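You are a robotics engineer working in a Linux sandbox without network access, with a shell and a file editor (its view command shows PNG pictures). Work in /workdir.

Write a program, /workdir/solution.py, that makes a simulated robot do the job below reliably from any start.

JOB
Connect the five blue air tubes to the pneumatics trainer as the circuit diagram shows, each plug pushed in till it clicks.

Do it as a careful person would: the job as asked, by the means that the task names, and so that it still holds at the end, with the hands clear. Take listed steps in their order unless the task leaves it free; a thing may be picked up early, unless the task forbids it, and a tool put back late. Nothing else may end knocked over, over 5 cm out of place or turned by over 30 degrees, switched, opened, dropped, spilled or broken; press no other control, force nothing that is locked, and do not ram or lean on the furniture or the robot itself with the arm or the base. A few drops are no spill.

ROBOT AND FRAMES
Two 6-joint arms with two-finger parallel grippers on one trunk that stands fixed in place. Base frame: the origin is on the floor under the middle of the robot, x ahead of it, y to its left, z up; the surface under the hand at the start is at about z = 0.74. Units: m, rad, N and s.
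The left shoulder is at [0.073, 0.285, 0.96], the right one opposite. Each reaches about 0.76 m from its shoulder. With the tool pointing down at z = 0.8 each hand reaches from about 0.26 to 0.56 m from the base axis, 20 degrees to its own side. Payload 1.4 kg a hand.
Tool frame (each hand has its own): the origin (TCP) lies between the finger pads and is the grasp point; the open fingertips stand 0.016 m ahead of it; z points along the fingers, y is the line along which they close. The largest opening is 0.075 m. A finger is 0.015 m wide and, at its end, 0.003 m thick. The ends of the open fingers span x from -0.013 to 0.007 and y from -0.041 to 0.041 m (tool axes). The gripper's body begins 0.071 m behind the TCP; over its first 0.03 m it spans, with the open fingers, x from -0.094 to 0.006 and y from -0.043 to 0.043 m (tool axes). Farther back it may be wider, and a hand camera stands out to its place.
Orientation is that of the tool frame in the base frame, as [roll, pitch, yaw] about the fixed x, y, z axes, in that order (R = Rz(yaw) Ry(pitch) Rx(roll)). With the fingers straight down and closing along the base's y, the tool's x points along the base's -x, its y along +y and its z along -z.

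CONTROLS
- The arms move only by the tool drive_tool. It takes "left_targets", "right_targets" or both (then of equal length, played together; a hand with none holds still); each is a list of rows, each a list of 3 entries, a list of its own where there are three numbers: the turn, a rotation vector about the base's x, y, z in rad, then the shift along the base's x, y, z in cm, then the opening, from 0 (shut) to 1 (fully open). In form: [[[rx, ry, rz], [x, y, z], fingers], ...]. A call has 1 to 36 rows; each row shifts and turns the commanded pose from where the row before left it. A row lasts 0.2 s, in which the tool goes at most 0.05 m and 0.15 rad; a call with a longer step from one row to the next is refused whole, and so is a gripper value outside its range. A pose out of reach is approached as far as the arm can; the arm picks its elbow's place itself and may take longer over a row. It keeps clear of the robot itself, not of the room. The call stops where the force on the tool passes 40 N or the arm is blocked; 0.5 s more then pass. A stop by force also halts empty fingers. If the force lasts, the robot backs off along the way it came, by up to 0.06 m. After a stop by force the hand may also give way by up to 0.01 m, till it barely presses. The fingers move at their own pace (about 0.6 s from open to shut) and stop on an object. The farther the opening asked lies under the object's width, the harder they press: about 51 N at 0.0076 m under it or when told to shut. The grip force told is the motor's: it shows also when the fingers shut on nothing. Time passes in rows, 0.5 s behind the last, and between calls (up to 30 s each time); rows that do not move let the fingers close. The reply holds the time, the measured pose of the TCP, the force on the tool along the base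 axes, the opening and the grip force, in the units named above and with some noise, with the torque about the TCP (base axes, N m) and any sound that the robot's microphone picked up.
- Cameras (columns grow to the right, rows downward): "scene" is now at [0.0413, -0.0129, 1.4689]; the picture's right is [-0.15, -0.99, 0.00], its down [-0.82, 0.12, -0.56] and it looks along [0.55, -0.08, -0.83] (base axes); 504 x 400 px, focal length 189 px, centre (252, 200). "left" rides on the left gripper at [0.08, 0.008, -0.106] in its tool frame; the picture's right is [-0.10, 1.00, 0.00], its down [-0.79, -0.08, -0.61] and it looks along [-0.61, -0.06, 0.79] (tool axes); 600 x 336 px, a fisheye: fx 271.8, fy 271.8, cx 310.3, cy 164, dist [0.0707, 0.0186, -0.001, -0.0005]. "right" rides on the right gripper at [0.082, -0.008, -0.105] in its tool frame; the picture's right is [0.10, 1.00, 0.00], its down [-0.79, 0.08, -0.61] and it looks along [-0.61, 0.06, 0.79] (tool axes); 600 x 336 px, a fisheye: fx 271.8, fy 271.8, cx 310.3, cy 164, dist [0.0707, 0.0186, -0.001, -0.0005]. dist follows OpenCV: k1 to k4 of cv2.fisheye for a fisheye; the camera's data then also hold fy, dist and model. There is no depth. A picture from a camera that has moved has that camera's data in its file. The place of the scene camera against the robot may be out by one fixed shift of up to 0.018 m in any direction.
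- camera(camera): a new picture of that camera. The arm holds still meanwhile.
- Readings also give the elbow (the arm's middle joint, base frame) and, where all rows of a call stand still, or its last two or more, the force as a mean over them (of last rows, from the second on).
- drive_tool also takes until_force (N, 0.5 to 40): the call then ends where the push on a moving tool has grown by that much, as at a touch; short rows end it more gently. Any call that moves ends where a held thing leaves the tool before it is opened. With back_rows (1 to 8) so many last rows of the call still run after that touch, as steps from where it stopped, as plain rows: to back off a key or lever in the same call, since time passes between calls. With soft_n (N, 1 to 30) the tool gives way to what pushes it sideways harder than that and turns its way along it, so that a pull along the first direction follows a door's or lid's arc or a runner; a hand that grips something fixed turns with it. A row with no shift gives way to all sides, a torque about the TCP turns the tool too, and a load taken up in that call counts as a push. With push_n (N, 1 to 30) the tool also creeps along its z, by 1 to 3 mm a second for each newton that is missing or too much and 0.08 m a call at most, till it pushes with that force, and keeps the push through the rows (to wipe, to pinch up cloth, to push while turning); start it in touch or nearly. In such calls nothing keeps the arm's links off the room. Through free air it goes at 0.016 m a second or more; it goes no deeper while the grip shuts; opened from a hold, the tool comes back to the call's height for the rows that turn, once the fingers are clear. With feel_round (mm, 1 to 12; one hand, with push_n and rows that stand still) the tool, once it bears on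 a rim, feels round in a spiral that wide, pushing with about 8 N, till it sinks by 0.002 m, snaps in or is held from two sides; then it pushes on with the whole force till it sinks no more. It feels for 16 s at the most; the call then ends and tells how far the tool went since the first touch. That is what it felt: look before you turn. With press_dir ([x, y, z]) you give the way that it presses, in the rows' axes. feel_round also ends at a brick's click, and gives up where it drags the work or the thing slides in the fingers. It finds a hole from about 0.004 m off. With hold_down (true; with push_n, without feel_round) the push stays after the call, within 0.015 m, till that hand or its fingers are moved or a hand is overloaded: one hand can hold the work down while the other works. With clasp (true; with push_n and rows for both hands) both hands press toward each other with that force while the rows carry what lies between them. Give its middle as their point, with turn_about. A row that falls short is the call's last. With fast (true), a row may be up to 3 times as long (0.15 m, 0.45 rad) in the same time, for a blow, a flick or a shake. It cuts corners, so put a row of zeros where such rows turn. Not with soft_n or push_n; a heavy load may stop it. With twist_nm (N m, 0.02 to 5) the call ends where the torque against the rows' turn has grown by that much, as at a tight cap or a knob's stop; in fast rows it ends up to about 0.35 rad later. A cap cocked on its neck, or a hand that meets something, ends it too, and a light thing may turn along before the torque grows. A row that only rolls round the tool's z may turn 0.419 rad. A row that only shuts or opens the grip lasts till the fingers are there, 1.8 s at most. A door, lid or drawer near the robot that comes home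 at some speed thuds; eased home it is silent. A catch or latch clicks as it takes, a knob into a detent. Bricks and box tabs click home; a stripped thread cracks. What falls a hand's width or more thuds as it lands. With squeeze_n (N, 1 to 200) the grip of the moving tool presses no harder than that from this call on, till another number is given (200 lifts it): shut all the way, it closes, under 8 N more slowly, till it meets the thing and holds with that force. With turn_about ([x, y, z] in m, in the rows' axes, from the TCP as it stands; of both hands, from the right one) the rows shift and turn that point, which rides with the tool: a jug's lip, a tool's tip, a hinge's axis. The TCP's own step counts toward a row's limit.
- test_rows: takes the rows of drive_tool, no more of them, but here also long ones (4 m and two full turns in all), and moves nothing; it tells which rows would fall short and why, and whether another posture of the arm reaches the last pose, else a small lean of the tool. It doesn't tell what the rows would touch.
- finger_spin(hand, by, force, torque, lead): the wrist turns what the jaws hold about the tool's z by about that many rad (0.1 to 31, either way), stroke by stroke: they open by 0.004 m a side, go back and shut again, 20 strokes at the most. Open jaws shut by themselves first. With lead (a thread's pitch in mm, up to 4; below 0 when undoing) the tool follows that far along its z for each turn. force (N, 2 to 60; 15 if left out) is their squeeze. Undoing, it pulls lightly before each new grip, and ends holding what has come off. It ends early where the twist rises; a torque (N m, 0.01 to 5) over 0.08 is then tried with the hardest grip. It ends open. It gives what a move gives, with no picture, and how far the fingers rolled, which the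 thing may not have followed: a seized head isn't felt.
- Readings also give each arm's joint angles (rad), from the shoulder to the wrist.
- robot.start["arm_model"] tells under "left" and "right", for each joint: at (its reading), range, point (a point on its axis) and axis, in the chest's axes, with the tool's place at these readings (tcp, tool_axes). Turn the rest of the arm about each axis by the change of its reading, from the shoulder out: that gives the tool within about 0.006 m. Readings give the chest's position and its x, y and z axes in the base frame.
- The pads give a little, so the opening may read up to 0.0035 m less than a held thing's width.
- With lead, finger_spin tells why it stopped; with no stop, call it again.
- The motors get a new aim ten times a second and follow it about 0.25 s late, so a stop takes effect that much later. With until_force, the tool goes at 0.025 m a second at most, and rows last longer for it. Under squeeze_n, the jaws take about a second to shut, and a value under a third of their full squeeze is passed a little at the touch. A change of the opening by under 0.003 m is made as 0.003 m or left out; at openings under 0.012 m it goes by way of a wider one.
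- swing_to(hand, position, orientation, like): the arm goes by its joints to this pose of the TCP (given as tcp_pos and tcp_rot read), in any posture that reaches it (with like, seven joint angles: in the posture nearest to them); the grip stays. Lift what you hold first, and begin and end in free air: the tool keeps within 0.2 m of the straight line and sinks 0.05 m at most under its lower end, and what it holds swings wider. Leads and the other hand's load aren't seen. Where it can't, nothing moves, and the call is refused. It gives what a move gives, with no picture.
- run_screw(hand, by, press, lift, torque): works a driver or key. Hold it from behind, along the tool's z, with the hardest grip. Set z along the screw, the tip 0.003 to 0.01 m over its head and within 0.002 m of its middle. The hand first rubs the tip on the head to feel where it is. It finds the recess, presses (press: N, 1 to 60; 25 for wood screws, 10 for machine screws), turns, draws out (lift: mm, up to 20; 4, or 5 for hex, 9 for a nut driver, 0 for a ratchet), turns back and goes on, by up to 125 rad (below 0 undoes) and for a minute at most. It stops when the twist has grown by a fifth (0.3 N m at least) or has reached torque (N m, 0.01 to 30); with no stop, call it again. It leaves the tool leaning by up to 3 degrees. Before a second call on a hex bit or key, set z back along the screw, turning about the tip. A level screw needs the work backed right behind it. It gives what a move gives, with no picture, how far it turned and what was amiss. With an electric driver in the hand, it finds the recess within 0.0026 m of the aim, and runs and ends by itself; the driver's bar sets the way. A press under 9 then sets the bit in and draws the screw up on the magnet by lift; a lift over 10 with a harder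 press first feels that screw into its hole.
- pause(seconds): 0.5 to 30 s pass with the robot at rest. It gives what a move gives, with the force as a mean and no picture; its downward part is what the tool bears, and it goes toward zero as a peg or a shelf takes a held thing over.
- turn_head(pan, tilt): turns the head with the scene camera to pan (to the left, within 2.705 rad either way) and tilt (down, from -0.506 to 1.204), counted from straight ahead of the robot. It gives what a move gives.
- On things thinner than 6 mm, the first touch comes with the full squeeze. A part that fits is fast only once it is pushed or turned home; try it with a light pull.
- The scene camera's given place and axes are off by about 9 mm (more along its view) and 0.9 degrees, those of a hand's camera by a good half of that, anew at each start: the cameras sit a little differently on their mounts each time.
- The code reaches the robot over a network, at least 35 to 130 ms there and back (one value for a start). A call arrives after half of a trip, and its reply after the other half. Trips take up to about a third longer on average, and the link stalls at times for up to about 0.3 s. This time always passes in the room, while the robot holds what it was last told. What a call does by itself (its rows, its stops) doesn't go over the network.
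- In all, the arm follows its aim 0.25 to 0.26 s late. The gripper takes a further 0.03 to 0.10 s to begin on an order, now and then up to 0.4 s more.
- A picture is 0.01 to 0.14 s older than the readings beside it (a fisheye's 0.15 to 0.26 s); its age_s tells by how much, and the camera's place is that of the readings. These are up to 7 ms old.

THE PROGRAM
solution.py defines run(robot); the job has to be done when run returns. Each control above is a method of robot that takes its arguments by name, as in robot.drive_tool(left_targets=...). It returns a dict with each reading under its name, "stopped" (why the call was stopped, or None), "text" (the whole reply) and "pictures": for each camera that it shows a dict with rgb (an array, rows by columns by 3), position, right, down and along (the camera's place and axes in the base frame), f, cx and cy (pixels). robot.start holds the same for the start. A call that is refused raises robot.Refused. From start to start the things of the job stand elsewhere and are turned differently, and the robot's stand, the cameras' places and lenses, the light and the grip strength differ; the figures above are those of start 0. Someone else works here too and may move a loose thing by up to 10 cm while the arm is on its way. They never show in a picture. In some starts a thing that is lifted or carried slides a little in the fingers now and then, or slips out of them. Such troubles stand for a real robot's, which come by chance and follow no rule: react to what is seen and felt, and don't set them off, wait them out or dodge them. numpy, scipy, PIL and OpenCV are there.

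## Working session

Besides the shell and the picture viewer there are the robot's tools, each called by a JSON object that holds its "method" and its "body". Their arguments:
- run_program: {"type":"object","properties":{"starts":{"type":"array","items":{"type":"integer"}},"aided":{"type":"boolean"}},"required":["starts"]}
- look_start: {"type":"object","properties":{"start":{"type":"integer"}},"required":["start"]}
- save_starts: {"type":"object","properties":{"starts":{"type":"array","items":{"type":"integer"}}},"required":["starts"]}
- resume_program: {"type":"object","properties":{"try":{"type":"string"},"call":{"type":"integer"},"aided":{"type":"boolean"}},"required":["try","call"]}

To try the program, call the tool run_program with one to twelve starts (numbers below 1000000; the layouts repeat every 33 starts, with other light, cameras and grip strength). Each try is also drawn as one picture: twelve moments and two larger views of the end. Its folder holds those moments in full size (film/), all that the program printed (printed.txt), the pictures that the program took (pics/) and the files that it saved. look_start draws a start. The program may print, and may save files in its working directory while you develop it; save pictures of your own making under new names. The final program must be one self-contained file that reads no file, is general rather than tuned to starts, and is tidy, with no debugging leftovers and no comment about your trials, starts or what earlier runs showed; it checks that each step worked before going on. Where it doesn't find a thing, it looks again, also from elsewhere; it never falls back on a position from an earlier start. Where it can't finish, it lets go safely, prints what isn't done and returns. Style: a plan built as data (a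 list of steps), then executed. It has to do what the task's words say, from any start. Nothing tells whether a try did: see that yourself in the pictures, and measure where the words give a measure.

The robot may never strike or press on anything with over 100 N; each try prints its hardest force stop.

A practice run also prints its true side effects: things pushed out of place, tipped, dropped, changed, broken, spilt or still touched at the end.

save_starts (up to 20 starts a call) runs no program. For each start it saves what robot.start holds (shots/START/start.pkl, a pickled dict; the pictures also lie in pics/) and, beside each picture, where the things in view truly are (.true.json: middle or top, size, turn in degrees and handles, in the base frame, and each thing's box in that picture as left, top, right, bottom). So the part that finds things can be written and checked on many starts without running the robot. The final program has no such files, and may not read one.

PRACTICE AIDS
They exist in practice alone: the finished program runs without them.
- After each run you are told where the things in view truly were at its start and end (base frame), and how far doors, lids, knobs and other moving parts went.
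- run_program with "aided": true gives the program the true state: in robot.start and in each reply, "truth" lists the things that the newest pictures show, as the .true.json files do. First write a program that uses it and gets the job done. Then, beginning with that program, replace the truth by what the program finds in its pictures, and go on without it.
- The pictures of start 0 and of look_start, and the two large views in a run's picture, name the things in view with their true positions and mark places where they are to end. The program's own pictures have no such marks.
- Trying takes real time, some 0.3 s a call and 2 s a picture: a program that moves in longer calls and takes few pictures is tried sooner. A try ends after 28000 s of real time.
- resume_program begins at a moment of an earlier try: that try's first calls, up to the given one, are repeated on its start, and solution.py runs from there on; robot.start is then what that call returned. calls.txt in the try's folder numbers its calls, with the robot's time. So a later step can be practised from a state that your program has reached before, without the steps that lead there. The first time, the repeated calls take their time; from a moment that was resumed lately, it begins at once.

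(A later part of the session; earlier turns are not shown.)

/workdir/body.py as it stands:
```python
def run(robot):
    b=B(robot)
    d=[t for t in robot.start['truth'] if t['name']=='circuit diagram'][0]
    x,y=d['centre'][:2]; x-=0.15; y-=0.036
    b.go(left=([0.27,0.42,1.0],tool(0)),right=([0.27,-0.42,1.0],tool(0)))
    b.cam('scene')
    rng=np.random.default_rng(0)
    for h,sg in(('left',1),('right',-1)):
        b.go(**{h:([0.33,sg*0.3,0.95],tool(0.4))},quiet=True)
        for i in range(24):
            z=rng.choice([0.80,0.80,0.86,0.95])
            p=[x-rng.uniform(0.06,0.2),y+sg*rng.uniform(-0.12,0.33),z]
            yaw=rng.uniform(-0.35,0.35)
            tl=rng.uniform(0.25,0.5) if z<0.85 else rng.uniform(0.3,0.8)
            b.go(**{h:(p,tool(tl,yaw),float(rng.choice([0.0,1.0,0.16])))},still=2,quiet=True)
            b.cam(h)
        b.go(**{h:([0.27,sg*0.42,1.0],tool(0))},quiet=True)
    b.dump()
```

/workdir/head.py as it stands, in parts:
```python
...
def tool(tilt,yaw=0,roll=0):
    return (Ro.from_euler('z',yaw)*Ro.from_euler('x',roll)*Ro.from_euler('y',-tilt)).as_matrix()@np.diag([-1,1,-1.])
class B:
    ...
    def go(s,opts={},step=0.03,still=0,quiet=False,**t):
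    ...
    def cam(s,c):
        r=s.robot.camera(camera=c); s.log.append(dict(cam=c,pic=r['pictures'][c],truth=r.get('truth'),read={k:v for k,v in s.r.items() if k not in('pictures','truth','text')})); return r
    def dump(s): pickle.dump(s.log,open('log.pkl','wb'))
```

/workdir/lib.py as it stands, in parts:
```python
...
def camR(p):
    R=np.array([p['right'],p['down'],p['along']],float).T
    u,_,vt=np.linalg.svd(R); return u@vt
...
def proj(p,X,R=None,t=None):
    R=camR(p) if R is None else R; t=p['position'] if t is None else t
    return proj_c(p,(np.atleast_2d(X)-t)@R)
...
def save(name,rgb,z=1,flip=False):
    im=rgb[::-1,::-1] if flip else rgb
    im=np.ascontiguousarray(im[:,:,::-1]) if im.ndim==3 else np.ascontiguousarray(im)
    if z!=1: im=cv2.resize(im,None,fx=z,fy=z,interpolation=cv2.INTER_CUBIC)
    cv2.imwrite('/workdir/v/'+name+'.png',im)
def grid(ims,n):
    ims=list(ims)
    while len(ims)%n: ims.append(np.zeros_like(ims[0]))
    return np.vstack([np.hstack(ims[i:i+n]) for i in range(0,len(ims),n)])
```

```bash
cd /workdir
cat > ba3.py <<'E'
from ba import *
import sys
np.set_printoptions(suppress=True,linewidth=170)
run=sys.argv[1]; st=int(run.split('start')[1])
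L=pickle.load(open(run+'/log.pkl','rb'))[1:]
g0,X,O,M0=pickle.load(open(run+'/ba.pkl','rb'))
S=pickle.load(open(f'shots/{st}/start.pkl','rb')); AM=S['arm_model']
U=np.array([0,.080,.125,.170,.2425,.2875,.3575,.4025,.4725,.595])
J=[0,1,3,4,5,6]
def chain(h,q):
    m=AM[h]; R=np.eye(3); t=np.zeros(3); P=[];A=[]
    for j in J:
        a=R@np.array(m['axis'][j]); a/=np.linalg.norm(a); p=R@np.array(m['point'][j])+t
        P.append(p);A.append(a)
        Q=Ro.from_rotvec(a*(q[j]-m['at'][j])).as_matrix(); R=Q@R; t=Q@(t-p)+p
    c=np.array([0,0,0.96])
    return np.array(P)+c,np.array(A),R@np.array(m['tcp'])+t+c
pre=[]
for l in L:
    h=l['cam'];P,A,tcp=chain(h,l['read'][h+'_joint angles'])
    Rt=Ro.from_euler('xyz',l['read'][h+'_tcp_rot']).as_matrix()
    ms=[(1,(P[1]+P[2])/2,1.2),(2,(P[2]+P[3])/2,1.0),(3,P[4],0.45),(4,P[5],0.4),(5,tcp-0.09*Rt[:,2]-0.03*Rt[:,0],0.7)]
    tau=np.array([sum(A[j]@np.cross(c-P[j],[0,0,-9.81*m]) for k,c,m in ms if k>=j) for j in range(6)])
    pre.append((P,A,tau,np.linalg.norm(tcp-l['read'][h+'_tcp_pos'])))
print('fk err',max(p[3] for p in pre)); print('tau range',np.min([p[2] for p in pre],0),np.max([p[2] for p in pre],0))
def model(g):
    Rz=Ro.from_euler('z',g[2]).as_matrix()
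    P=np.c_[0*U,-U,0*U+g[3]]@Rz.T+[g[0],g[1],0]
    D=np.c_[0*U,-(U-0.3)*g[8],0*U+g[7]]@Ro.from_euler('z',g[6]).as_matrix().T+[g[4],g[5],0]
    return np.vstack([P,D,M0[20:]+g[9:12]])
g=np.r_[g0[:4],M0[10:20,0].mean(),M0[10,1]-0.18,0,M0[10,2],0.603,0,0,0]
def pose(i,a,mode,e=None):
    P,A,tau,_=pre[i]; p=L[i]['pic']; R=camR(p); t=p['position'].copy()
    t=t+R@a[9:12]; R=R@Ro.from_rotvec(a[6:9]).as_matrix()
    d=a[:6].copy()
    if mode>=1: d+=a[12:18]*tau
    if mode>=2: d+=a[18:24]*np.tanh(tau/0.1)
    for j in range(5,-1,-1):
        Q=Ro.from_rotvec(A[j]*d[j]).as_matrix(); R=Q@R; t=Q@(t-P[j])+P[j]
    if mode>=3:
        Q=Ro.from_rotvec(a[24:27]).as_matrix(); R=Q@R; t=Q@(t-P[0])+P[0]+a[27:30]
    return R,t
sig=np.r_[[0.04]*6,[0.01]*3,[0.005]*3,[0.01]*6,[0.01]*6,[0.01]*3,[0.005]*3]
good=[i for i in range(len(L)) if len(O[i])>=5]
for mode in range(4):
    def res(v,raw=False):
        M=model(v[:12]); r=[]
        for i in good:
            o=O[i]; a=v[12:42] if L[i]['cam']=='left' else v[42:72]
            j=o[:,0].astype(int); w=np.where(j<20,1/0.3,1/1.2); e=proj(L[i]['pic'],M[j],*pose(i,a,mode))-o[:,1:3]
            r.append(np.c_[j,e,0*j+i] if raw else (e*w[:,None]).ravel())
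        if raw: return np.vstack(r)
        return np.concatenate(r+[v[12:42]/sig,v[42:]/sig,v[9:12]/0.002])
    s=least_squares(res,np.r_[g,np.zeros(60)],loss='soft_l1',x_scale='jac',max_nfev=15); v=s.x; E=res(v,True)
    print('mode',mode,'rms',[np.sqrt(np.mean(E[E[:,0]//10==k,1:3]**2)).round(2) for k in range(3)],v[:12].round(4))
    for a in (v[12:42],v[42:]): print('  off',np.degrees(a[:6]).round(2),'mnt',np.degrees(a[6:9]).round(2),(a[9:12]*1e3).round(1),'c',(a[12:18]*1e3).round(1),'b',np.degrees(a[18:24]).round(2),(a[24:]*1e3).round(1))
E
python3 ba3.py runs/007_start28; python3 ba3.py runs/007_start1
```

```text
fk err 0.0008584879422202828
tau range [ 0.          3.77674356  4.46910347  0.35122756 -0.38327684 -0.00137411] [ 0.         13.47051646  6.2023934   1.24632374  0.05730317  0.00100175]
mode 0 rms [np.float64(0.91), np.float64(0.66), np.float64(1.41)] [ 0.5352  0.3092  0.0032  0.7807  0.6965  0.0502  0.0193  0.8919  0.6055 -0.005   0.0047 -0.0021]
  off [-0.13  1.53 -0.27  1.38  0.96 -1.66] mnt [ 0.08 -0.05 -0.14] [  1.2   2.6 -18.9] c [ 0.  0.  0.  0. -0.  0.] b [-0. -0.  0.  0.  0. -0.] [ 0. -0. -0.  0. -0. -0.]
  off [ 0.55  0.36  0.29 -0.86  0.31  0.01] mnt [ 0.46 -0.7   0.22] [ 4.9 -1.7  1.4] c [0. 0. 0. 0. 0. 0.] b [0. 0. 0. 0. 0. 0.] [0. 0. 0. 0. 0. 0.]
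mode 1 rms [np.float64(0.83), np.float64(0.54), np.float64(1.38)] [ 0.5345  0.3085  0.0021  0.7836  0.6944  0.0494  0.0165  0.8952  0.6037 -0.0056  0.0041  0.0004]
  off [-0.07  0.    0.29  1.31  0.84 -1.22] mnt [ 0.19 -0.24  0.39] [  1.8   1.  -17.3] c [-0.   1.  -0.5  5.4 11.1 -1.5] b [-0.  0.  0. -0.  0. -0.] [ 0. -0. -0.  0. -0. -0.]
  off [ 0.47 -0.23  0.05 -0.85  0.31  0.54] mnt [ 0.52 -0.31 -0.33] [ 3.8 -1.8 -0.6] c [ -0.    0.5   1.1  -1.8 -15.3   0.3] b [0. 0. 0. 0. 0. 0.] [0. 0. 0. 0. 0. 0.]
mode 2 rms [np.float64(0.78), np.float64(0.52), np.float64(1.4)] [ 0.5338  0.309   0.0025  0.7848  0.6934  0.0499  0.0176  0.8966  0.6025 -0.0062  0.0045  0.0016]
  off [-0.04 -0.27  0.41  0.89  0.93 -1.8 ] mnt [ 0.25  0.06 -0.1 ] [  0.9   1.4 -17.4] c [ 0.   1.3 -1.   6.3 -3.4 -1. ] b [ 0.   -0.18  0.26  0.37  0.11 -2.14] [-0. -0. -0.  0. -0.  0.]
  off [ 0.56 -0.63  0.28 -0.56  0.37  0.21] mnt [ 0.45 -0.56 -0.06] [ 4.9 -2.6  0.8] c [-0.   1.1  0.7  1.5 -8.4  0.2] b [ 0.   -0.43  0.18 -0.23  0.1   0.09] [0. 0. 0. 0. 0. 0.]
mode 3 rms [np.float64(0.81), np.float64(0.55), np.float64(1.3)] [ 0.5394  0.3056 -0.0021  0.7835  0.6979  0.0459  0.0148  0.8954  0.604  -0.0018  0.0014  0.0001]
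  off [ 0.06  0.1   0.13  0.52  0.76 -1.14] mnt [ 0.09 -0.2   0.52] [  1.3  -0.4 -17.4] c [ 0.   0.8  0.1  6.   1.7 -1. ] b [ 0.    0.1   0.13  0.51  0.01 -6.  ] [-0.5 -2.7 -1.1  5.  -0.9  0.8]
  off [ 0.07 -0.01  0.02 -0.33  0.39  0.5 ] mnt [ 0.3  -0.25 -0.21] [ 2.4 -0.9  0.7] c [ 0.   0.3  0.6 -1.3 -9.5 -0. ] b [-0.   -0.01  0.02 -0.33  0.09 -0.02] [-1.6  0.8  1.3 -0.2  0.8 -0.2]
fk err 0.000799643074438936
tau range [ 0.          2.12642146  4.26575169  0.31310686 -0.39287366 -0.00129794] [ 0.         12.54543441  6.16412207  1.22448368  0.05799794  0.00110006]
mode 0 rms [np.float64(0.87), np.float64(0.6), np.float64(1.49)] [ 0.4897  0.3006 -0.005   0.7751  0.6473  0.0346  0.0305  0.8855  0.6033 -0.0032 -0.0037 -0.0048]
  off [ 0.78  1.15  0.56 -2.29  0.81  2.91] mnt [-0.12  0.12 -0.2 ] [ 2.1 -0.  -8.8] c [ 0. -0. -0. -0.  0. -0.] b [ 0.  0. -0. -0. -0. -0.] [-0. -0.  0.  0. -0.  0.]
  off [-0.46  0.91  0.66  0.12  0.66  1.99] mnt [-0.28  0.06  0.27] [ 5.4  1.3 -9.2] c [0. 0. 0. 0. 0. 0.] b [0. 0. 0. 0. 0. 0.] [0. 0. 0. 0. 0. 0.]
mode 1 rms [np.float64(0.7), np.float64(0.54), np.float64(1.51)] [ 0.4876  0.3015 -0.0063  0.7794  0.6434  0.0353  0.029   0.8902  0.6007 -0.0049 -0.0027 -0.0012]
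  off [ 0.86 -0.72  1.21 -1.95  0.97  2.71] mnt [ 0.08  0.09 -0.34] [ 2.4 -0.4 -8.4] c [-0.   1.5 -0.4 -0.2  4.4  0.5] b [ 0. -0. -0. -0.  0. -0.] [ 0. -0.  0. -0.  0.  0.]
  off [-0.23 -0.71  0.85  0.37  0.71  2.22] mnt [-0.52  0.02  0.16] [ 6.1 -0.5 -8.1] c [-0.   1.2  0.3  9.4 11.8  0.5] b [0. 0. 0. 0. 0. 0.] [0. 0. 0. 0. 0. 0.]
mode 2 rms [np.float64(0.69), np.float64(0.53), np.float64(1.52)] [ 0.4879  0.3015 -0.0068  0.7794  0.6434  0.0353  0.0282  0.8902  0.6006 -0.0049 -0.0027 -0.0013]
  off [ 0.85 -0.7   1.24 -1.97  0.99  2.73] mnt [ 0.02  0.11 -0.29] [ 2.3 -0.1 -8.2] c [ 0.   1.5 -0.5  1.   1.6  0.5] b [ 0.   -0.04  0.07 -0.06  0.14  0.37] [-0. -0.  0. -0.  0.  0.]
  off [-0.24 -0.67  0.77  0.33  0.68  2.21] mnt [-0.51  0.01  0.17] [ 6.1 -0.7 -8. ] c [ 0.   1.2  0.4  9.4 14.6  0.4] b [ 0.   -0.04  0.05  0.04 -0.08  0.28] [0. 0. 0. 0. 0. 0.]
mode 3 rms [np.float64(0.6), np.float64(0.48), np.float64(1.08)] [ 0.4911  0.3048 -0.0017  0.7816  0.6477  0.0396  0.0316  0.8935  0.6013 -0.0002  0.0001  0.0004]
  off [ 0.17  0.02  0.49 -1.92  0.93  2.31] mnt [ 0.12  0.17 -0.47] [ 2.1  3.  -7. ] c [ 0.   1.2 -0.3  3.7 -2.9 -0.2] b [ 0.    0.01  0.18 -0.14  0.19 -2.39] [-0.  -9.8 -0.6 -2.9 -0.2 -2.2]
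  off [ 0.23 -0.56  0.77  0.31  0.68  2.46] mnt [-0.5   0.07  0.  ] [  6.3  -1.1 -10.2] c [-0.   1.2  0.4  5.8  7.5  0.4] b [-0.   -0.17  0.22  0.05 -0.1   0.28] [ 3.2 -4.9  0.8  9.  -0.6 -0.4]
```

```bash
cd /workdir
cat > body.py <<'E'
def plugs(r): return [t for t in r['truth'] if t['name']=='tube plug']
def near(r,p): return min(plugs(r),key=lambda t:np.linalg.norm(np.array(t['centre'])-p))
def run(robot):
    b=B(robot); th=0.33; dyaw=-np.radians(2.6)
    b.go(left=([0.30,0.36,0.9],tool(th),0.4),right=([0.33,-0.0,0.95],tool(0.3)))
    b.go(right=([0.40,0.14,0.83],tool(0.5,1.2)))
    U=np.array([0,.080,.125,.170,.2425,.2875,.3575,.4025,.4725,.595])
    def job(p0,port):
        r=b.cam('scene'); t=near(r,p0); print(t); c=np.array(t['centre']); yaw=np.radians(t['yaw']+90)
        R=tool(th,yaw+dyaw); d=np.array([np.cos(yaw),np.sin(yaw),0])
        g=c-0.012*d+[-0.002,-0.002,0.012]
        b.go(left=(g+[0,0,0.05],R,0.4),still=1)
        b.go(left=(g+[0,0,0.01],R),still=1); b.cam('left')
        b.go(left=(g+[0,0,-0.006],R),opts=dict(until_force=6),step=0.004); b.cam('left'); b.cam('right')
        b.go(left=(None,None,0.0),still=3); r=b.cam('left'); print(near(r,c))
        b.go(left=(b.cmd['left'][0]+[0,0,0.036],R),still=1); r=b.cam('left'); print(near(r,c)); b.cam('right')
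        P=np.array([0.492,0.305-U[port],0.781]); tgt=P-[0.021+0.012,0,0]
        t=near(r,c+[0,0,0.035])
        b.go(left=(b.cmd['left'][0]+tgt-t['centre'],tool(th,dyaw)),still=1,step=0.015)
        for k in range(3):
            r=b.cam('left'); t=near(r,tgt); print(t['centre'],t['yaw'],t['tilt'])
            b.go(left=(b.cmd['left'][0]+tgt-t['centre'],None),still=1)
        r=b.cam('left'); t=near(r,tgt); print(t['centre'],t['yaw'],t['tilt']); b.cam('right')
        for k in range(9):
            r=b.go(left=(b.cmd['left'][0]+[0.004,0,0],None),still=2)
            r=b.cam('left'); t=near(r,tgt); print('   ',t['centre'],t['yaw'],t['tilt'])
        b.cam('right')
        b.go(left=(b.cmd['left'][0]-[0.008,0,0],None),still=1)
        b.go(left=(None,None,0.35),still=2)
        b.go(left=(b.cmd['left'][0]+[-0.02,0,0.08],None),still=2)
        r=b.cam('left'); t=near(r,tgt); print('   ',t['centre'],t['yaw'],t['tilt']); b.cam('right');b.cam('scene')
    try:
        job([0.39,0.338,0.746],0)
    finally: b.dump()
E
cat head.py body.py > solution.py
```

```text
(no output)
```

{"method": "run_program", "body": {"starts": [1], "aided": true}}

```text
start 1: the program ran to its end; ended at 34 s after 48 calls; force stops 0; side effects: none; picture: runs/008_start1/film.png
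truly, at the start (base frame, m): blue air tube middle [0.287, 0.289, 0.744]; tube plug middle [0.39, 0.338, 0.746], turned -87.0 degrees; tube plug middle [0.395, 0.254, 0.746], turned -87.0 degrees; blue air tube middle [0.278, 0.154, 0.744]; tube plug middle [0.377, 0.211, 0.746], turned -82.0 degrees; tube plug middle [0.389, 0.128, 0.746], turned -82.0 degrees; blue air tube middle [0.293, -0.016, 0.744]; tube plug middle [0.401, 0.023, 0.746], turned -92.0 degrees; tube plug middle [0.398, -0.061, 0.746], turned -92.0 degrees; blue air tube middle [0.245, -0.122, 0.743]; tube plug middle [0.358, -0.101, 0.746], turned -101.0 degrees; tube plug middle [0.342, -0.184, 0.746], turned -101.0 degrees; blue air tube middle [0.337, -0.275, 0.744]; tube plug middle [0.447, -0.244, 0.746], turned -96.0 degrees; tube plug middle [0.439, -0.327, 0.746], turned -96.0 degrees; circuit diagram middle [0.653, 0.039, 0.873], turned -88.0 degrees
truly, at the end (base frame, m): blue air tube middle [0.356, 0.279, 0.744]; tube plug middle [0.471, 0.3, 0.746], turned -102.0 degrees; tube plug middle [0.448, 0.209, 0.746], turned -103.0 degrees; blue air tube middle [0.278, 0.154, 0.744]; tube plug middle [0.377, 0.211, 0.746], turned -82.0 degrees; tube plug middle [0.389, 0.128, 0.746], turned -82.0 degrees; blue air tube middle [0.293, -0.016, 0.744]; tube plug middle [0.401, 0.023, 0.746], turned -92.0 degrees; tube plug middle [0.398, -0.061, 0.746], turned -92.0 degrees; blue air tube middle [0.245, -0.122, 0.743]; tube plug middle [0.358, -0.101, 0.746], turned -101.0 degrees; circuit diagram middle [0.653, 0.039, 0.873], turned -88.0 degrees
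0.0102 60.2 None []
[0.461, 0.305, 0.784] -90.0 90
16.3 left pos [0.4486, 0.3041, 0.791] err [0.0016 0.0007 0.001 ] [-0.004 -0.005  0.001] F [-0.2, 0.2, 1.5] op 0.0102 59.9 None []
[0.46, 0.304, 0.783] -90.0 90
17.4 left pos [0.4471, 0.3042, 0.7887] err [ 0.0011 -0.0002  0.0007] [-0.003 -0.002  0.001] F [-0.2, -0.1, 0.3] op 0.0102 59.9 None []
[0.459, 0.304, 0.781] -90.0 90
18.4 left pos [0.4465, 0.3049, 0.7882] err [ 0.0005 -0.0005  0.0002] [-0.003 -0.002  0.003] F [-0.1, -0.2, 1.5] op 0.0102 60.1 None []
[0.458, 0.304, 0.78] -90.0 90
19.7 left pos [0.4489, 0.3052, 0.7873] err [-0.0011 -0.0002 -0.0007] [-0.003 -0.002  0.003] F [-1.0, -0.9, 0.3] op 0.0102 60.2 None []
    [0.461, 0.304, 0.779] -90.0 90
20.9 left pos [0.4536, 0.305, 0.788] err [-0.0004 -0.0004  0.    ] [-0.004 -0.003  0.003] F [-2.1, -0.3, 0.4] op 0.0102 60.3 None []
    [0.465, 0.304, 0.78] -90.0 90
22.2 left pos [0.4568, 0.3051, 0.7888] err [-0.0012 -0.0003  0.0008] [-0.003 -0.002  0.003] F [-0.3, -0.4, -0.5] op 0.0102 60.6 None []
    [0.469, 0.304, 0.78] -90.0 90
23.4 left pos [0.4578, 0.3051, 0.7869] err [-0.0042 -0.0003 -0.0011] [-0.004  0.011  0.002] F [-2.0, -0.5, 0.9] op 0.0102 60.0 None []
    [0.469, 0.304, 0.778] -90.0 89
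24.7 left pos [0.4581, 0.3051, 0.7864] err [-0.0079 -0.0003 -0.0016] [-0.004  0.023  0.002] F [-2.2, 0.1, -0.1] op 0.0102 60.5 None []
    [0.469, 0.304, 0.778] -90.0 88
25.9 left pos [0.4592, 0.3051, 0.7847] err [-0.0108 -0.0003 -0.0033] [-0.005  0.035  0.002] F [-1.6, 0.9, -0.5] op 0.0102 59.8 None []
    [0.47, 0.304, 0.776] -90.0 88
27.2 left pos [0.4628, 0.3051, 0.7839] err [-0.0112 -0.0003 -0.0041] [-0.006  0.039  0.001] F [-1.9, -0.1, 0.0] op 0.0102 60.2 None []
    [0.474, 0.304, 0.775] -90.0 87
28.4 left pos [0.4647, 0.3051, 0.7824] err [-0.0133 -0.0003 -0.0056] [-0.004  0.047  0.002] F [-2.0, 0.3, -1.2] op 0.0102 60.2 None []
    [0.475, 0.304, 0.773] -90.0 87
29.6 left pos [0.466, 0.3049, 0.7824] err [-0.016  -0.0005 -0.0056] [-0.006  0.054  0.003] F [-7.2, 0.0, 1.3] op 0.0106 59.6 None []
    [0.476, 0.304, 0.773] -90.0 86
30.8 left pos [0.4675, 0.3051, 0.7817] err [-0.0065 -0.0003 -0.0063] [-0.006  0.031  0.003] F [1.3, 0.2, -0.7] op 0.0102 60.1 None []
32.1 left pos [0.4703, 0.3055, 0.7834] err [-0.0037  0.0001 -0.0046] [-0.005  0.018  0.002] F [0.9, -0.5, 0.4] op 0.0264 0.0 None []
33.7 left pos [0.4502, 0.3059, 0.8636] err [-0.0038  0.0005 -0.0044] [-0.003  0.011  0.001] F [0.1, 0.1, -1.0] op 0.0264 0.0 None []
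    [0.471, 0.3, 0.746] -102.0 90
```

```bash
cd /workdir; head -14 runs/008_start1/printed.txt | cut -c1-220; python3 -c "
from lib import *
L=pickle.load(open('runs/008_start1/log.pkl','rb'))
print([(i,l['cam']) for i,l in enumerate(L)])
f=lambda i:L[i]['pic']['rgb'][::-1,::-1]
c=lambda i:cv2.resize(f(i)[140:252,190:390],None,fx=3,fy=3,interpolation=cv2.INTER_CUBIC)
save('a',grid([f(2),f(3),c(4),c(5),c(10),f(11),c(14),f(21)],2))
"
```

```text
2.4 left pos [0.3021, 0.359, 0.9021] err [ 0.0021 -0.001   0.0021] [-0.001 -0.001  0.005] F [3.6, -0.1, 1.3] op 0.0297 0.1 None []
2.4 right pos [0.3287, -0.0016, 0.9509] err [-0.0013 -0.0016  0.0009] [-0.002  0.005  0.001] F [-2.8, -3.7, -2.4] op 0.0749 0.1 None []
5.5 right pos [0.4007, 0.1414, 0.8323] err [0.0007 0.0014 0.0023] [-0.001 -0.001 -0.005] F [-5.7, -5.5, 0.5] op 0.0749 0.1 None []
{'name': 'tube plug', 'centre': [0.39, 0.338, 0.746], 'size': [0.012, 0.012, 0.042], 'yaw': -87.0, 'tilt': 90, 'foot_top_z': [0.74, 0.752]}
7.4 left pos [0.3748, 0.3342, 0.8085] err [-0.0012 -0.0012  0.0005] [ 0.001  0.002 -0.001] F [-3.3, 0.6, 0.0] op 0.0297 0.1 None []
8.6 left pos [0.3793, 0.3357, 0.7693] err [0.0033 0.0003 0.0013] [-0.001 -0.003 -0.001] F [0.9, -0.1, 1.5] op 0.0297 0.0 None []
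10.2 left pos [0.3777, 0.3353, 0.7538] err [ 0.0017 -0.0001  0.0018] [ 0.    -0.001 -0.   ] F [-0.2, 0.6, 1.6] op 0.0297 0.0 None []
11.9 left pos [0.3782, 0.3357, 0.7537] err [0.0022 0.0003 0.0017] [ 0.001 -0.005  0.002] F [0.2, 0.1, 2.2] op 0.0102 60.0 None []
{'name': 'tube plug', 'centre': [0.39, 0.336, 0.746], 'size': [0.012, 0.012, 0.042], 'yaw': -87.0, 'tilt': 90, 'foot_top_z': [0.74, 0.752]}
13.2 left pos [0.3743, 0.3369, 0.7846] err [-0.0017  0.0015 -0.0034] [-0.     0.005  0.003] F [0.0, -0.3, -0.8] op 0.0102 59.8 None []
{'name': 'tube plug', 'centre': [0.386, 0.337, 0.776], 'size': [0.012, 0.012, 0.042], 'yaw': -87.0, 'tilt': 89, 'foot_top_z': [0.77, 0.783]}
15.3 left pos [0.4493, 0.3047, 0.7925] err [ 0.0003  0.0013 -0.0005] [-0.004 -0.004  0.001] F [-1.4, 0.7, 0.8] op 0.0102 60.2 None []
[0.461, 0.305, 0.784] -90.0 90
16.3 left pos [0.4486, 0.3041, 0.791] err [0.0016 0.0007 0.001 ] [-0.004 -0.005  0.001] F [-0.2, 0.2, 1.5] op 0.0102 59.9 None []
[(0, 'scene'), (1, 'left'), (2, 'left'), (3, 'right'), (4, 'left'), (5, 'left'), (6, 'right'), (7, 'left'), (8, 'left'), (9, 'left'), (10, 'left'), (11, 'right'), (12, 'left'), (13, 'left'), (14, 'left'), (15, 'left'), (16, 'left'), (17, 'left'), (18, 'left'), (19, 'left'), (20, 'left'), (21, 'right'), (22, 'left'), (23, 'right'), (24, 'scene')]
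```

View /workdir/v/a.png

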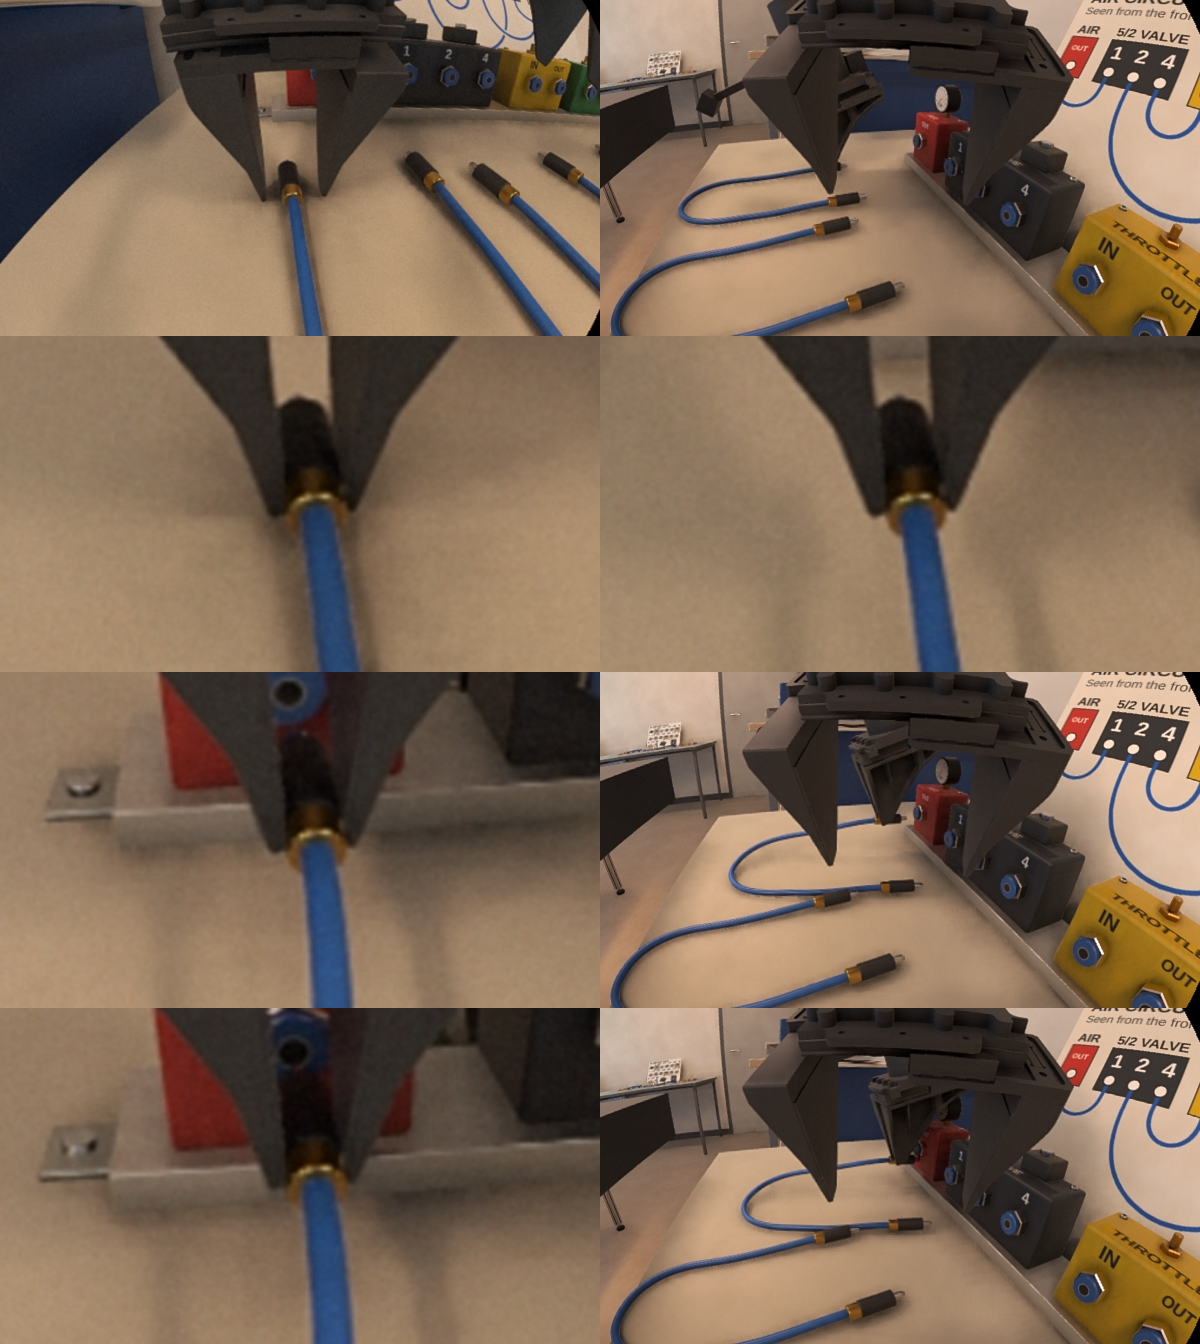

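```bash
cd /workdir
cat > body.py <<'E'
def plugs(r): return [t for t in r['truth'] if t['name']=='tube plug']
def near(r,p): return min(plugs(r),key=lambda t:np.linalg.norm(np.array(t['centre'])-p))
def run(robot):
    b=B(robot); th=0.33; dyaw=-np.radians(2.6)
    b.go(left=([0.30,0.36,0.9],tool(th),0.4),right=([0.33,-0.0,0.95],tool(0.3)),quiet=True)
    b.go(right=([0.42,0.12,0.83],tool(0.7,1.2),0.0),quiet=True)
    U=np.array([0,.080,.125,.170,.2425,.2875,.3575,.4025,.4725,.595])
    pos=lambda: np.array(b.r['left_tcp_pos'])
    def servo(p):
        for k in range(5):
            e=p-pos()
            if abs(e[1:]).max()<0.0005 and abs(e[0])<0.002: break
            b.go(left=(b.cmd['left'][0]+e*(1 if k==0 else 0.7),None),still=0,quiet=True)
        return k
    def job(p0,port):
        r=b.cam('scene'); t=near(r,p0); c=np.array(t['centre']); yaw=np.radians(t['yaw']+90)
        R=tool(th,yaw+dyaw); d=np.array([np.cos(yaw),np.sin(yaw),0])
        g=c-0.012*d+[-0.002,-0.002,0.012]
        b.go(left=(g+[0,0,0.05],R,0.4),quiet=True)
        b.go(left=(g+[0,0,0.01],R),quiet=True)
        b.go(left=(g+[0,0,-0.006],R),opts=dict(until_force=6),step=0.004,quiet=True)
        b.go(left=(None,None,0.0),still=3,quiet=True)
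        b.go(left=(b.cmd['left'][0]+[0,0,0.04],R),quiet=True)
        b.go(left=([0.448,0.305,0.793],tool(th,dyaw)),step=0.015,quiet=True)
        r=b.cam('left'); t=near(r,pos()); print(pos(),t); b.cam('right')
        c0=np.array([0.4525,0.3055,0.7932])
        for dy,dz in [(0,0),(0,1),(0,2),(0,3),(0,-1),(0,-2),(1,0),(2,0),(3,0),(-1,0),(-2,0),(-3,0)]:
            k=servo(c0+[0,dy/1e3,dz/1e3]); s=f'{dy},{dz} n{k}: {np.round((pos()-c0)*1e3,1)}'; home=b.cmd['left'][0].copy(); b.cmd['left'][0][0]+=0
            for j in range(4):
                b.go(left=(np.r_[c0[0]+0.004*(j+1),home[1:]],None),step=0.002,quiet=True); s+=f" {np.round((pos()-c0)*1e3,1)}"
            print(s,b.r['left_ft_force'],[l for l in b.r['text'].split('\n') if not l.startswith(('left','right','clock','chest','head'))])
            if (dy,dz)==(0,0): r=b.cam('left'); print(near(r,pos())); b.cam('right')
            b.go(left=(home,None),step=0.005,quiet=True)
        servo(c0)
        for k in range(14):
            r=b.go(left=(b.cmd['left'][0]+[0.004,0,0],None),still=0)
        r=b.cam('left'); print(near(r,pos())); b.cam('right')
        b.go(left=(pos(),None),still=1)
        b.go(left=(None,None,0.35),still=2)
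        b.go(left=(b.cmd['left'][0]+[-0.02,0,0.08],None),still=2)
        r=b.cam('left'); print(near(r,c0)); b.cam('right');b.cam('scene')
    try:
        job([0.39,0.338,0.746],0)
    finally: b.dump()
E
cat head.py body.py > solution.py
```

```text
(no output)
```

{"method": "run_program", "body": {"starts": [1], "aided": true}}

```text
start 1: the program ran to its end; ended at 132 s after 140 calls; force stops 0; side effects: none; picture: runs/009_start1/film.png
truly, at the start (base frame, m): blue air tube middle [0.287, 0.289, 0.744]; tube plug middle [0.39, 0.338, 0.746], turned -87.0 degrees; tube plug middle [0.395, 0.254, 0.746], turned -87.0 degrees; blue air tube middle [0.278, 0.154, 0.744]; tube plug middle [0.377, 0.211, 0.746], turned -82.0 degrees; tube plug middle [0.389, 0.128, 0.746], turned -82.0 degrees; blue air tube middle [0.293, -0.016, 0.744]; tube plug middle [0.401, 0.023, 0.746], turned -92.0 degrees; tube plug middle [0.398, -0.061, 0.746], turned -92.0 degrees; blue air tube middle [0.245, -0.122, 0.743]; tube plug middle [0.358, -0.101, 0.746], turned -101.0 degrees; tube plug middle [0.342, -0.184, 0.746], turned -101.0 degrees; blue air tube middle [0.337, -0.275, 0.744]; tube plug middle [0.447, -0.244, 0.746], turned -96.0 degrees; tube plug middle [0.439, -0.327, 0.746], turned -96.0 degrees; circuit diagram middle [0.653, 0.039, 0.873], turned -88.0 degrees
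truly, at the end (base frame, m): blue air tube middle [0.352, 0.277, 0.744]; tube plug middle [0.465, 0.304, 0.746], turned -99.0 degrees; tube plug middle [0.448, 0.21, 0.746], turned -103.0 degrees; blue air tube middle [0.278, 0.154, 0.744]; tube plug middle [0.377, 0.211, 0.746], turned -82.0 degrees; tube plug middle [0.389, 0.128, 0.746], turned -82.0 degrees; blue air tube middle [0.293, -0.016, 0.744]; tube plug middle [0.401, 0.023, 0.746], turned -92.0 degrees; tube plug middle [0.398, -0.061, 0.746], turned -92.0 degrees; blue air tube middle [0.245, -0.122, 0.743]; tube plug middle [0.358, -0.101, 0.746], turned -101.0 degrees; tube plug middle [0.342, -0.184, 0.746], turned -101.0 degrees; blue air tube middle [0.337, -0.275, 0.744]; tube plug middle [0.447, -0.244, 0.746], turned -96.0 degrees; circuit diagram middle [0.653, 0.039, 0.873], turned -88.0 degrees
51] err [-0.0065 -0.0005 -0.0014] [0.004 0.003 0.004] F [-0.6, -0.6, 0.9] op 0.0102 60.0 None []
117.8 left pos [0.4583, 0.3053, 0.7953] err [-0.0062 -0.0009 -0.0012] [0.004 0.003 0.003] F [-2.3, 0.3, -0.1] op 0.0102 60.0 None []
118.6 left pos [0.4583, 0.3056, 0.7943] err [-0.0102 -0.0006 -0.0022] [0.002 0.021 0.004] F [-1.6, 0.4, 0.9] op 0.0102 60.0 None []
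119.4 left pos [0.4587, 0.3054, 0.7947] err [-0.0138 -0.0008 -0.0018] [0.003 0.03  0.002] F [-3.2, 0.8, 0.1] op 0.0102 59.5 None []
120.2 left pos [0.4596, 0.306, 0.7951] err [-0.0169 -0.0002 -0.0014] [0.002 0.047 0.004] F [-4.8, 0.3, 2.5] op 0.0102 60.0 None []
120.9 left pos [0.4601, 0.3059, 0.7954] err [-0.0204 -0.0003 -0.0011] [0.003 0.058 0.004] F [-7.5, 0.1, 3.7] op 0.0102 60.3 None []
121.7 left pos [0.4604, 0.3055, 0.7961] err [-0.0241 -0.0007 -0.0004] [0.003 0.071 0.004] F [-6.5, -0.7, 2.4] op 0.0102 59.6 None []
122.5 left pos [0.4608, 0.3051, 0.7964] err [-0.0277 -0.0011 -0.0001] [0.002 0.087 0.003] F [-10.1, -0.3, 3.8] op 0.0102 60.1 None []
123.2 left pos [0.4613, 0.3057, 0.7971] err [-0.0312 -0.0005  0.0006] [0.003 0.098 0.003] F [-6.3, 0.6, 4.2] op 0.0102 59.6 None []
124.0 left pos [0.4617, 0.3053, 0.7976] err [-0.0348 -0.0009  0.0011] [0.001 0.112 0.003] F [-6.9, -0.4, 5.4] op 0.0102 60.5 None []
124.8 left pos [0.4621, 0.3056, 0.798] err [-0.0384 -0.0006  0.0015] [0.002 0.126 0.003] F [-8.3, -0.4, 5.0] op 0.0102 59.8 None []
125.6 left pos [0.4626, 0.3047, 0.7985] err [-0.0419 -0.0015  0.002 ] [0.001 0.145 0.   ] F [-11.2, -0.7, 6.4] op 0.0102 60.5 None []
126.3 left pos [0.4633, 0.3056, 0.7989] err [-0.0452 -0.0006  0.0024] [0.001 0.156 0.002] F [-8.9, 0.6, 6.1] op 0.0102 59.9 None []
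127.1 left pos [0.4638, 0.3057, 0.7993] err [-0.0487 -0.0005  0.0028] [-0.     0.169  0.002] F [-10.7, -0.5, 7.2] op 0.0102 59.8 None []
{'name': 'tube plug', 'centre': [0.472, 0.305, 0.788], 'size': [0.012, 0.012, 0.042], 'yaw': -90.0, 'tilt': 81, 'foot_top_z': [0.778, 0.798]}
128.4 left pos [0.457, 0.305, 0.7973] err [-0.0068 -0.0007 -0.002 ] [0.002 0.012 0.002] F [1.2, 0.0, -0.3] op 0.0102 59.9 None []
129.8 left pos [0.457, 0.3045, 0.7972] err [-0.0068 -0.0012 -0.0021] [0.004 0.014 0.001] F [0.7, -0.4, -0.4] op 0.0264 0.0 None []
131.4 left pos [0.4396, 0.3051, 0.8751] err [-0.0042 -0.0006 -0.0042] [0.004 0.009 0.003] F [-0.1, -0.1, 0.2] op 0.0264 0.1 None []
{'name': 'tube plug', 'centre': [0.465, 0.304, 0.746], 'size': [0.012, 0.012, 0.042], 'yaw': -99.0, 'tilt': 90, 'foot_top_z': [0.74, 0.752]}
```

```bash
cd /workdir; head -16 runs/009_start1/printed.txt | cut -c1-200
```

```text
[0.4477 0.3062 0.7927] {'name': 'tube plug', 'centre': [0.46, 0.306, 0.784], 'size': [0.012, 0.012, 0.042], 'yaw': -90.0, 'tilt': 90, 'foot_top_z': [0.778, 0.791]}
0,0 n3: [ 0.4  0.2 -0.1] [ 3.2 -0.4  1.3] [ 5.  -1.   0.5] [ 5.6 -0.9  1. ] [ 6.3 -0.9  1.2] [-3.2, -0.1, 2.1] []
{'name': 'tube plug', 'centre': [0.47, 0.305, 0.786], 'size': [0.012, 0.012, 0.042], 'yaw': -90.0, 'tilt': 88, 'foot_top_z': [0.779, 0.792]}
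0,1 n4: [-0.9  0.1  0.6] [2.  0.  2.3] [5.  0.2 5.2] [5.3 0.3 4.7] [6.4 0.3 1.8] [-1.8, -0.1, 0.4] []
0,2 n0: [-0.7  0.1  1.9] [ 0.7 -1.2  2.3] [ 5.1 -0.4  4.6] [5.3 0.1 4.8] [5.2 0.1 0. ] [-1.4, 0.6, -1.0] []
0,3 n4: [1.  0.1 3.7] [1.  0.4 3.6] [ 5.2 -0.2  6.5] [5.4 0.1 5.1] [5.8 0.8 3.2] [-3.9, -0.4, 0.0] []
0,-1 n4: [ 1.   0.2 -1.5] [ 0.9 -0.2 -3.1] [ 5.2  0.1 -2.5] [ 5.3  0.3 -4.7] [ 5.5  0.  -4.8] [-2.6, 0.8, 0.1] []
0,-2 n3: [ 0.8  0.2 -2.3] [ 0.9  0.2 -2.2] [5.1 1.  0.7] [5.7 0.1 1.2] [6.2 0.2 1.4] [-4.2, -0.1, 2.7] []
1,0 n4: [0.4 0.9 0.3] [1.3 1.3 1.2] [5.2 1.1 2.7] [5.2 0.5 1.7] [6.  0.6 2. ] [-3.9, 0.3, -0.1] []
2,0 n4: [0.1 2.7 0. ] [ 0.2  2.9 -0.1] [4.4 3.2 1.2] [5.8 2.5 1.2] [6.1 2.4 0.8] [-2.7, -0.9, 0.6] []
3,0 n1: [-0.3  3.  -0.1] [-0.3  3.1 -0.2] [4.7 2.3 2.8] [5.3 3.4 2.7] [5.5 2.3 1.3] [-2.2, 0.0, -0.9] []
-1,0 n4: [ 0.6 -0.7  0.9] [ 0.6 -0.9  0.9] [ 3.6 -1.6  3.2] [ 5.7 -1.1  3.6] [ 6.  -1.1  1.8] [-1.9, -0.4, 1.9] []
-2,0 n4: [-0.2 -2.4  0.1] [-0.3 -2.4  0.1] [ 4.3 -2.6  2.7] [ 6.2 -2.   2.2] [ 6.1 -1.2  1. ] [-3.9, 0.2, 1.6] []
-3,0 n2: [-0.9 -2.8  0.1] [-0.9 -2.8  0.3] [ 3.1 -2.9  2.2] [ 6.  -2.7  1.7] [ 5.6 -1.6  0.8] [-3.0, 1.4, 3.3] []
117.1 left pos [0.454, 0.3057, 0.7951] err [-0.0065 -0.0005 -0.0014] [0.004 0.003 0.004] F [-0.6, -0.6, 0.9] op 0.0102 60.0 None []
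117.8 left pos [0.4583, 0.3053, 0.7953] err [-0.0062 -0.0009 -0.0012] [0.004 0.003 0.003] F [-2.3, 0.3, -0.1] op 0.0102 60.0 None []
```

```bash
cd /workdir; python3 -c "
from lib import *
L=pickle.load(open('runs/009_start1/log.pkl','rb'))
print([(i,l['cam']) for i,l in enumerate(L)])
f=lambda i:L[i]['pic']['rgb'][::-1,::-1]
g=lambda im:(255*(im/255.)**0.6).astype(np.uint8)
c=lambda i:g(cv2.resize(f(i)[125:215,242:342],None,fx=5,fy=5,interpolation=cv2.INTER_CUBIC))
d=lambda i:g(cv2.resize(f(i)[130:220,310:410],None,fx=5,fy=5,interpolation=cv2.INTER_CUBIC))
save('a',grid([c(1),c(3),c(5),d(2),d(4),d(6)],3))
save('b',grid([f(2),f(6)],2))
"
```

```text
[(0, 'scene'), (1, 'left'), (2, 'right'), (3, 'left'), (4, 'right'), (5, 'left'), (6, 'right'), (7, 'left'), (8, 'right'), (9, 'scene')]
```

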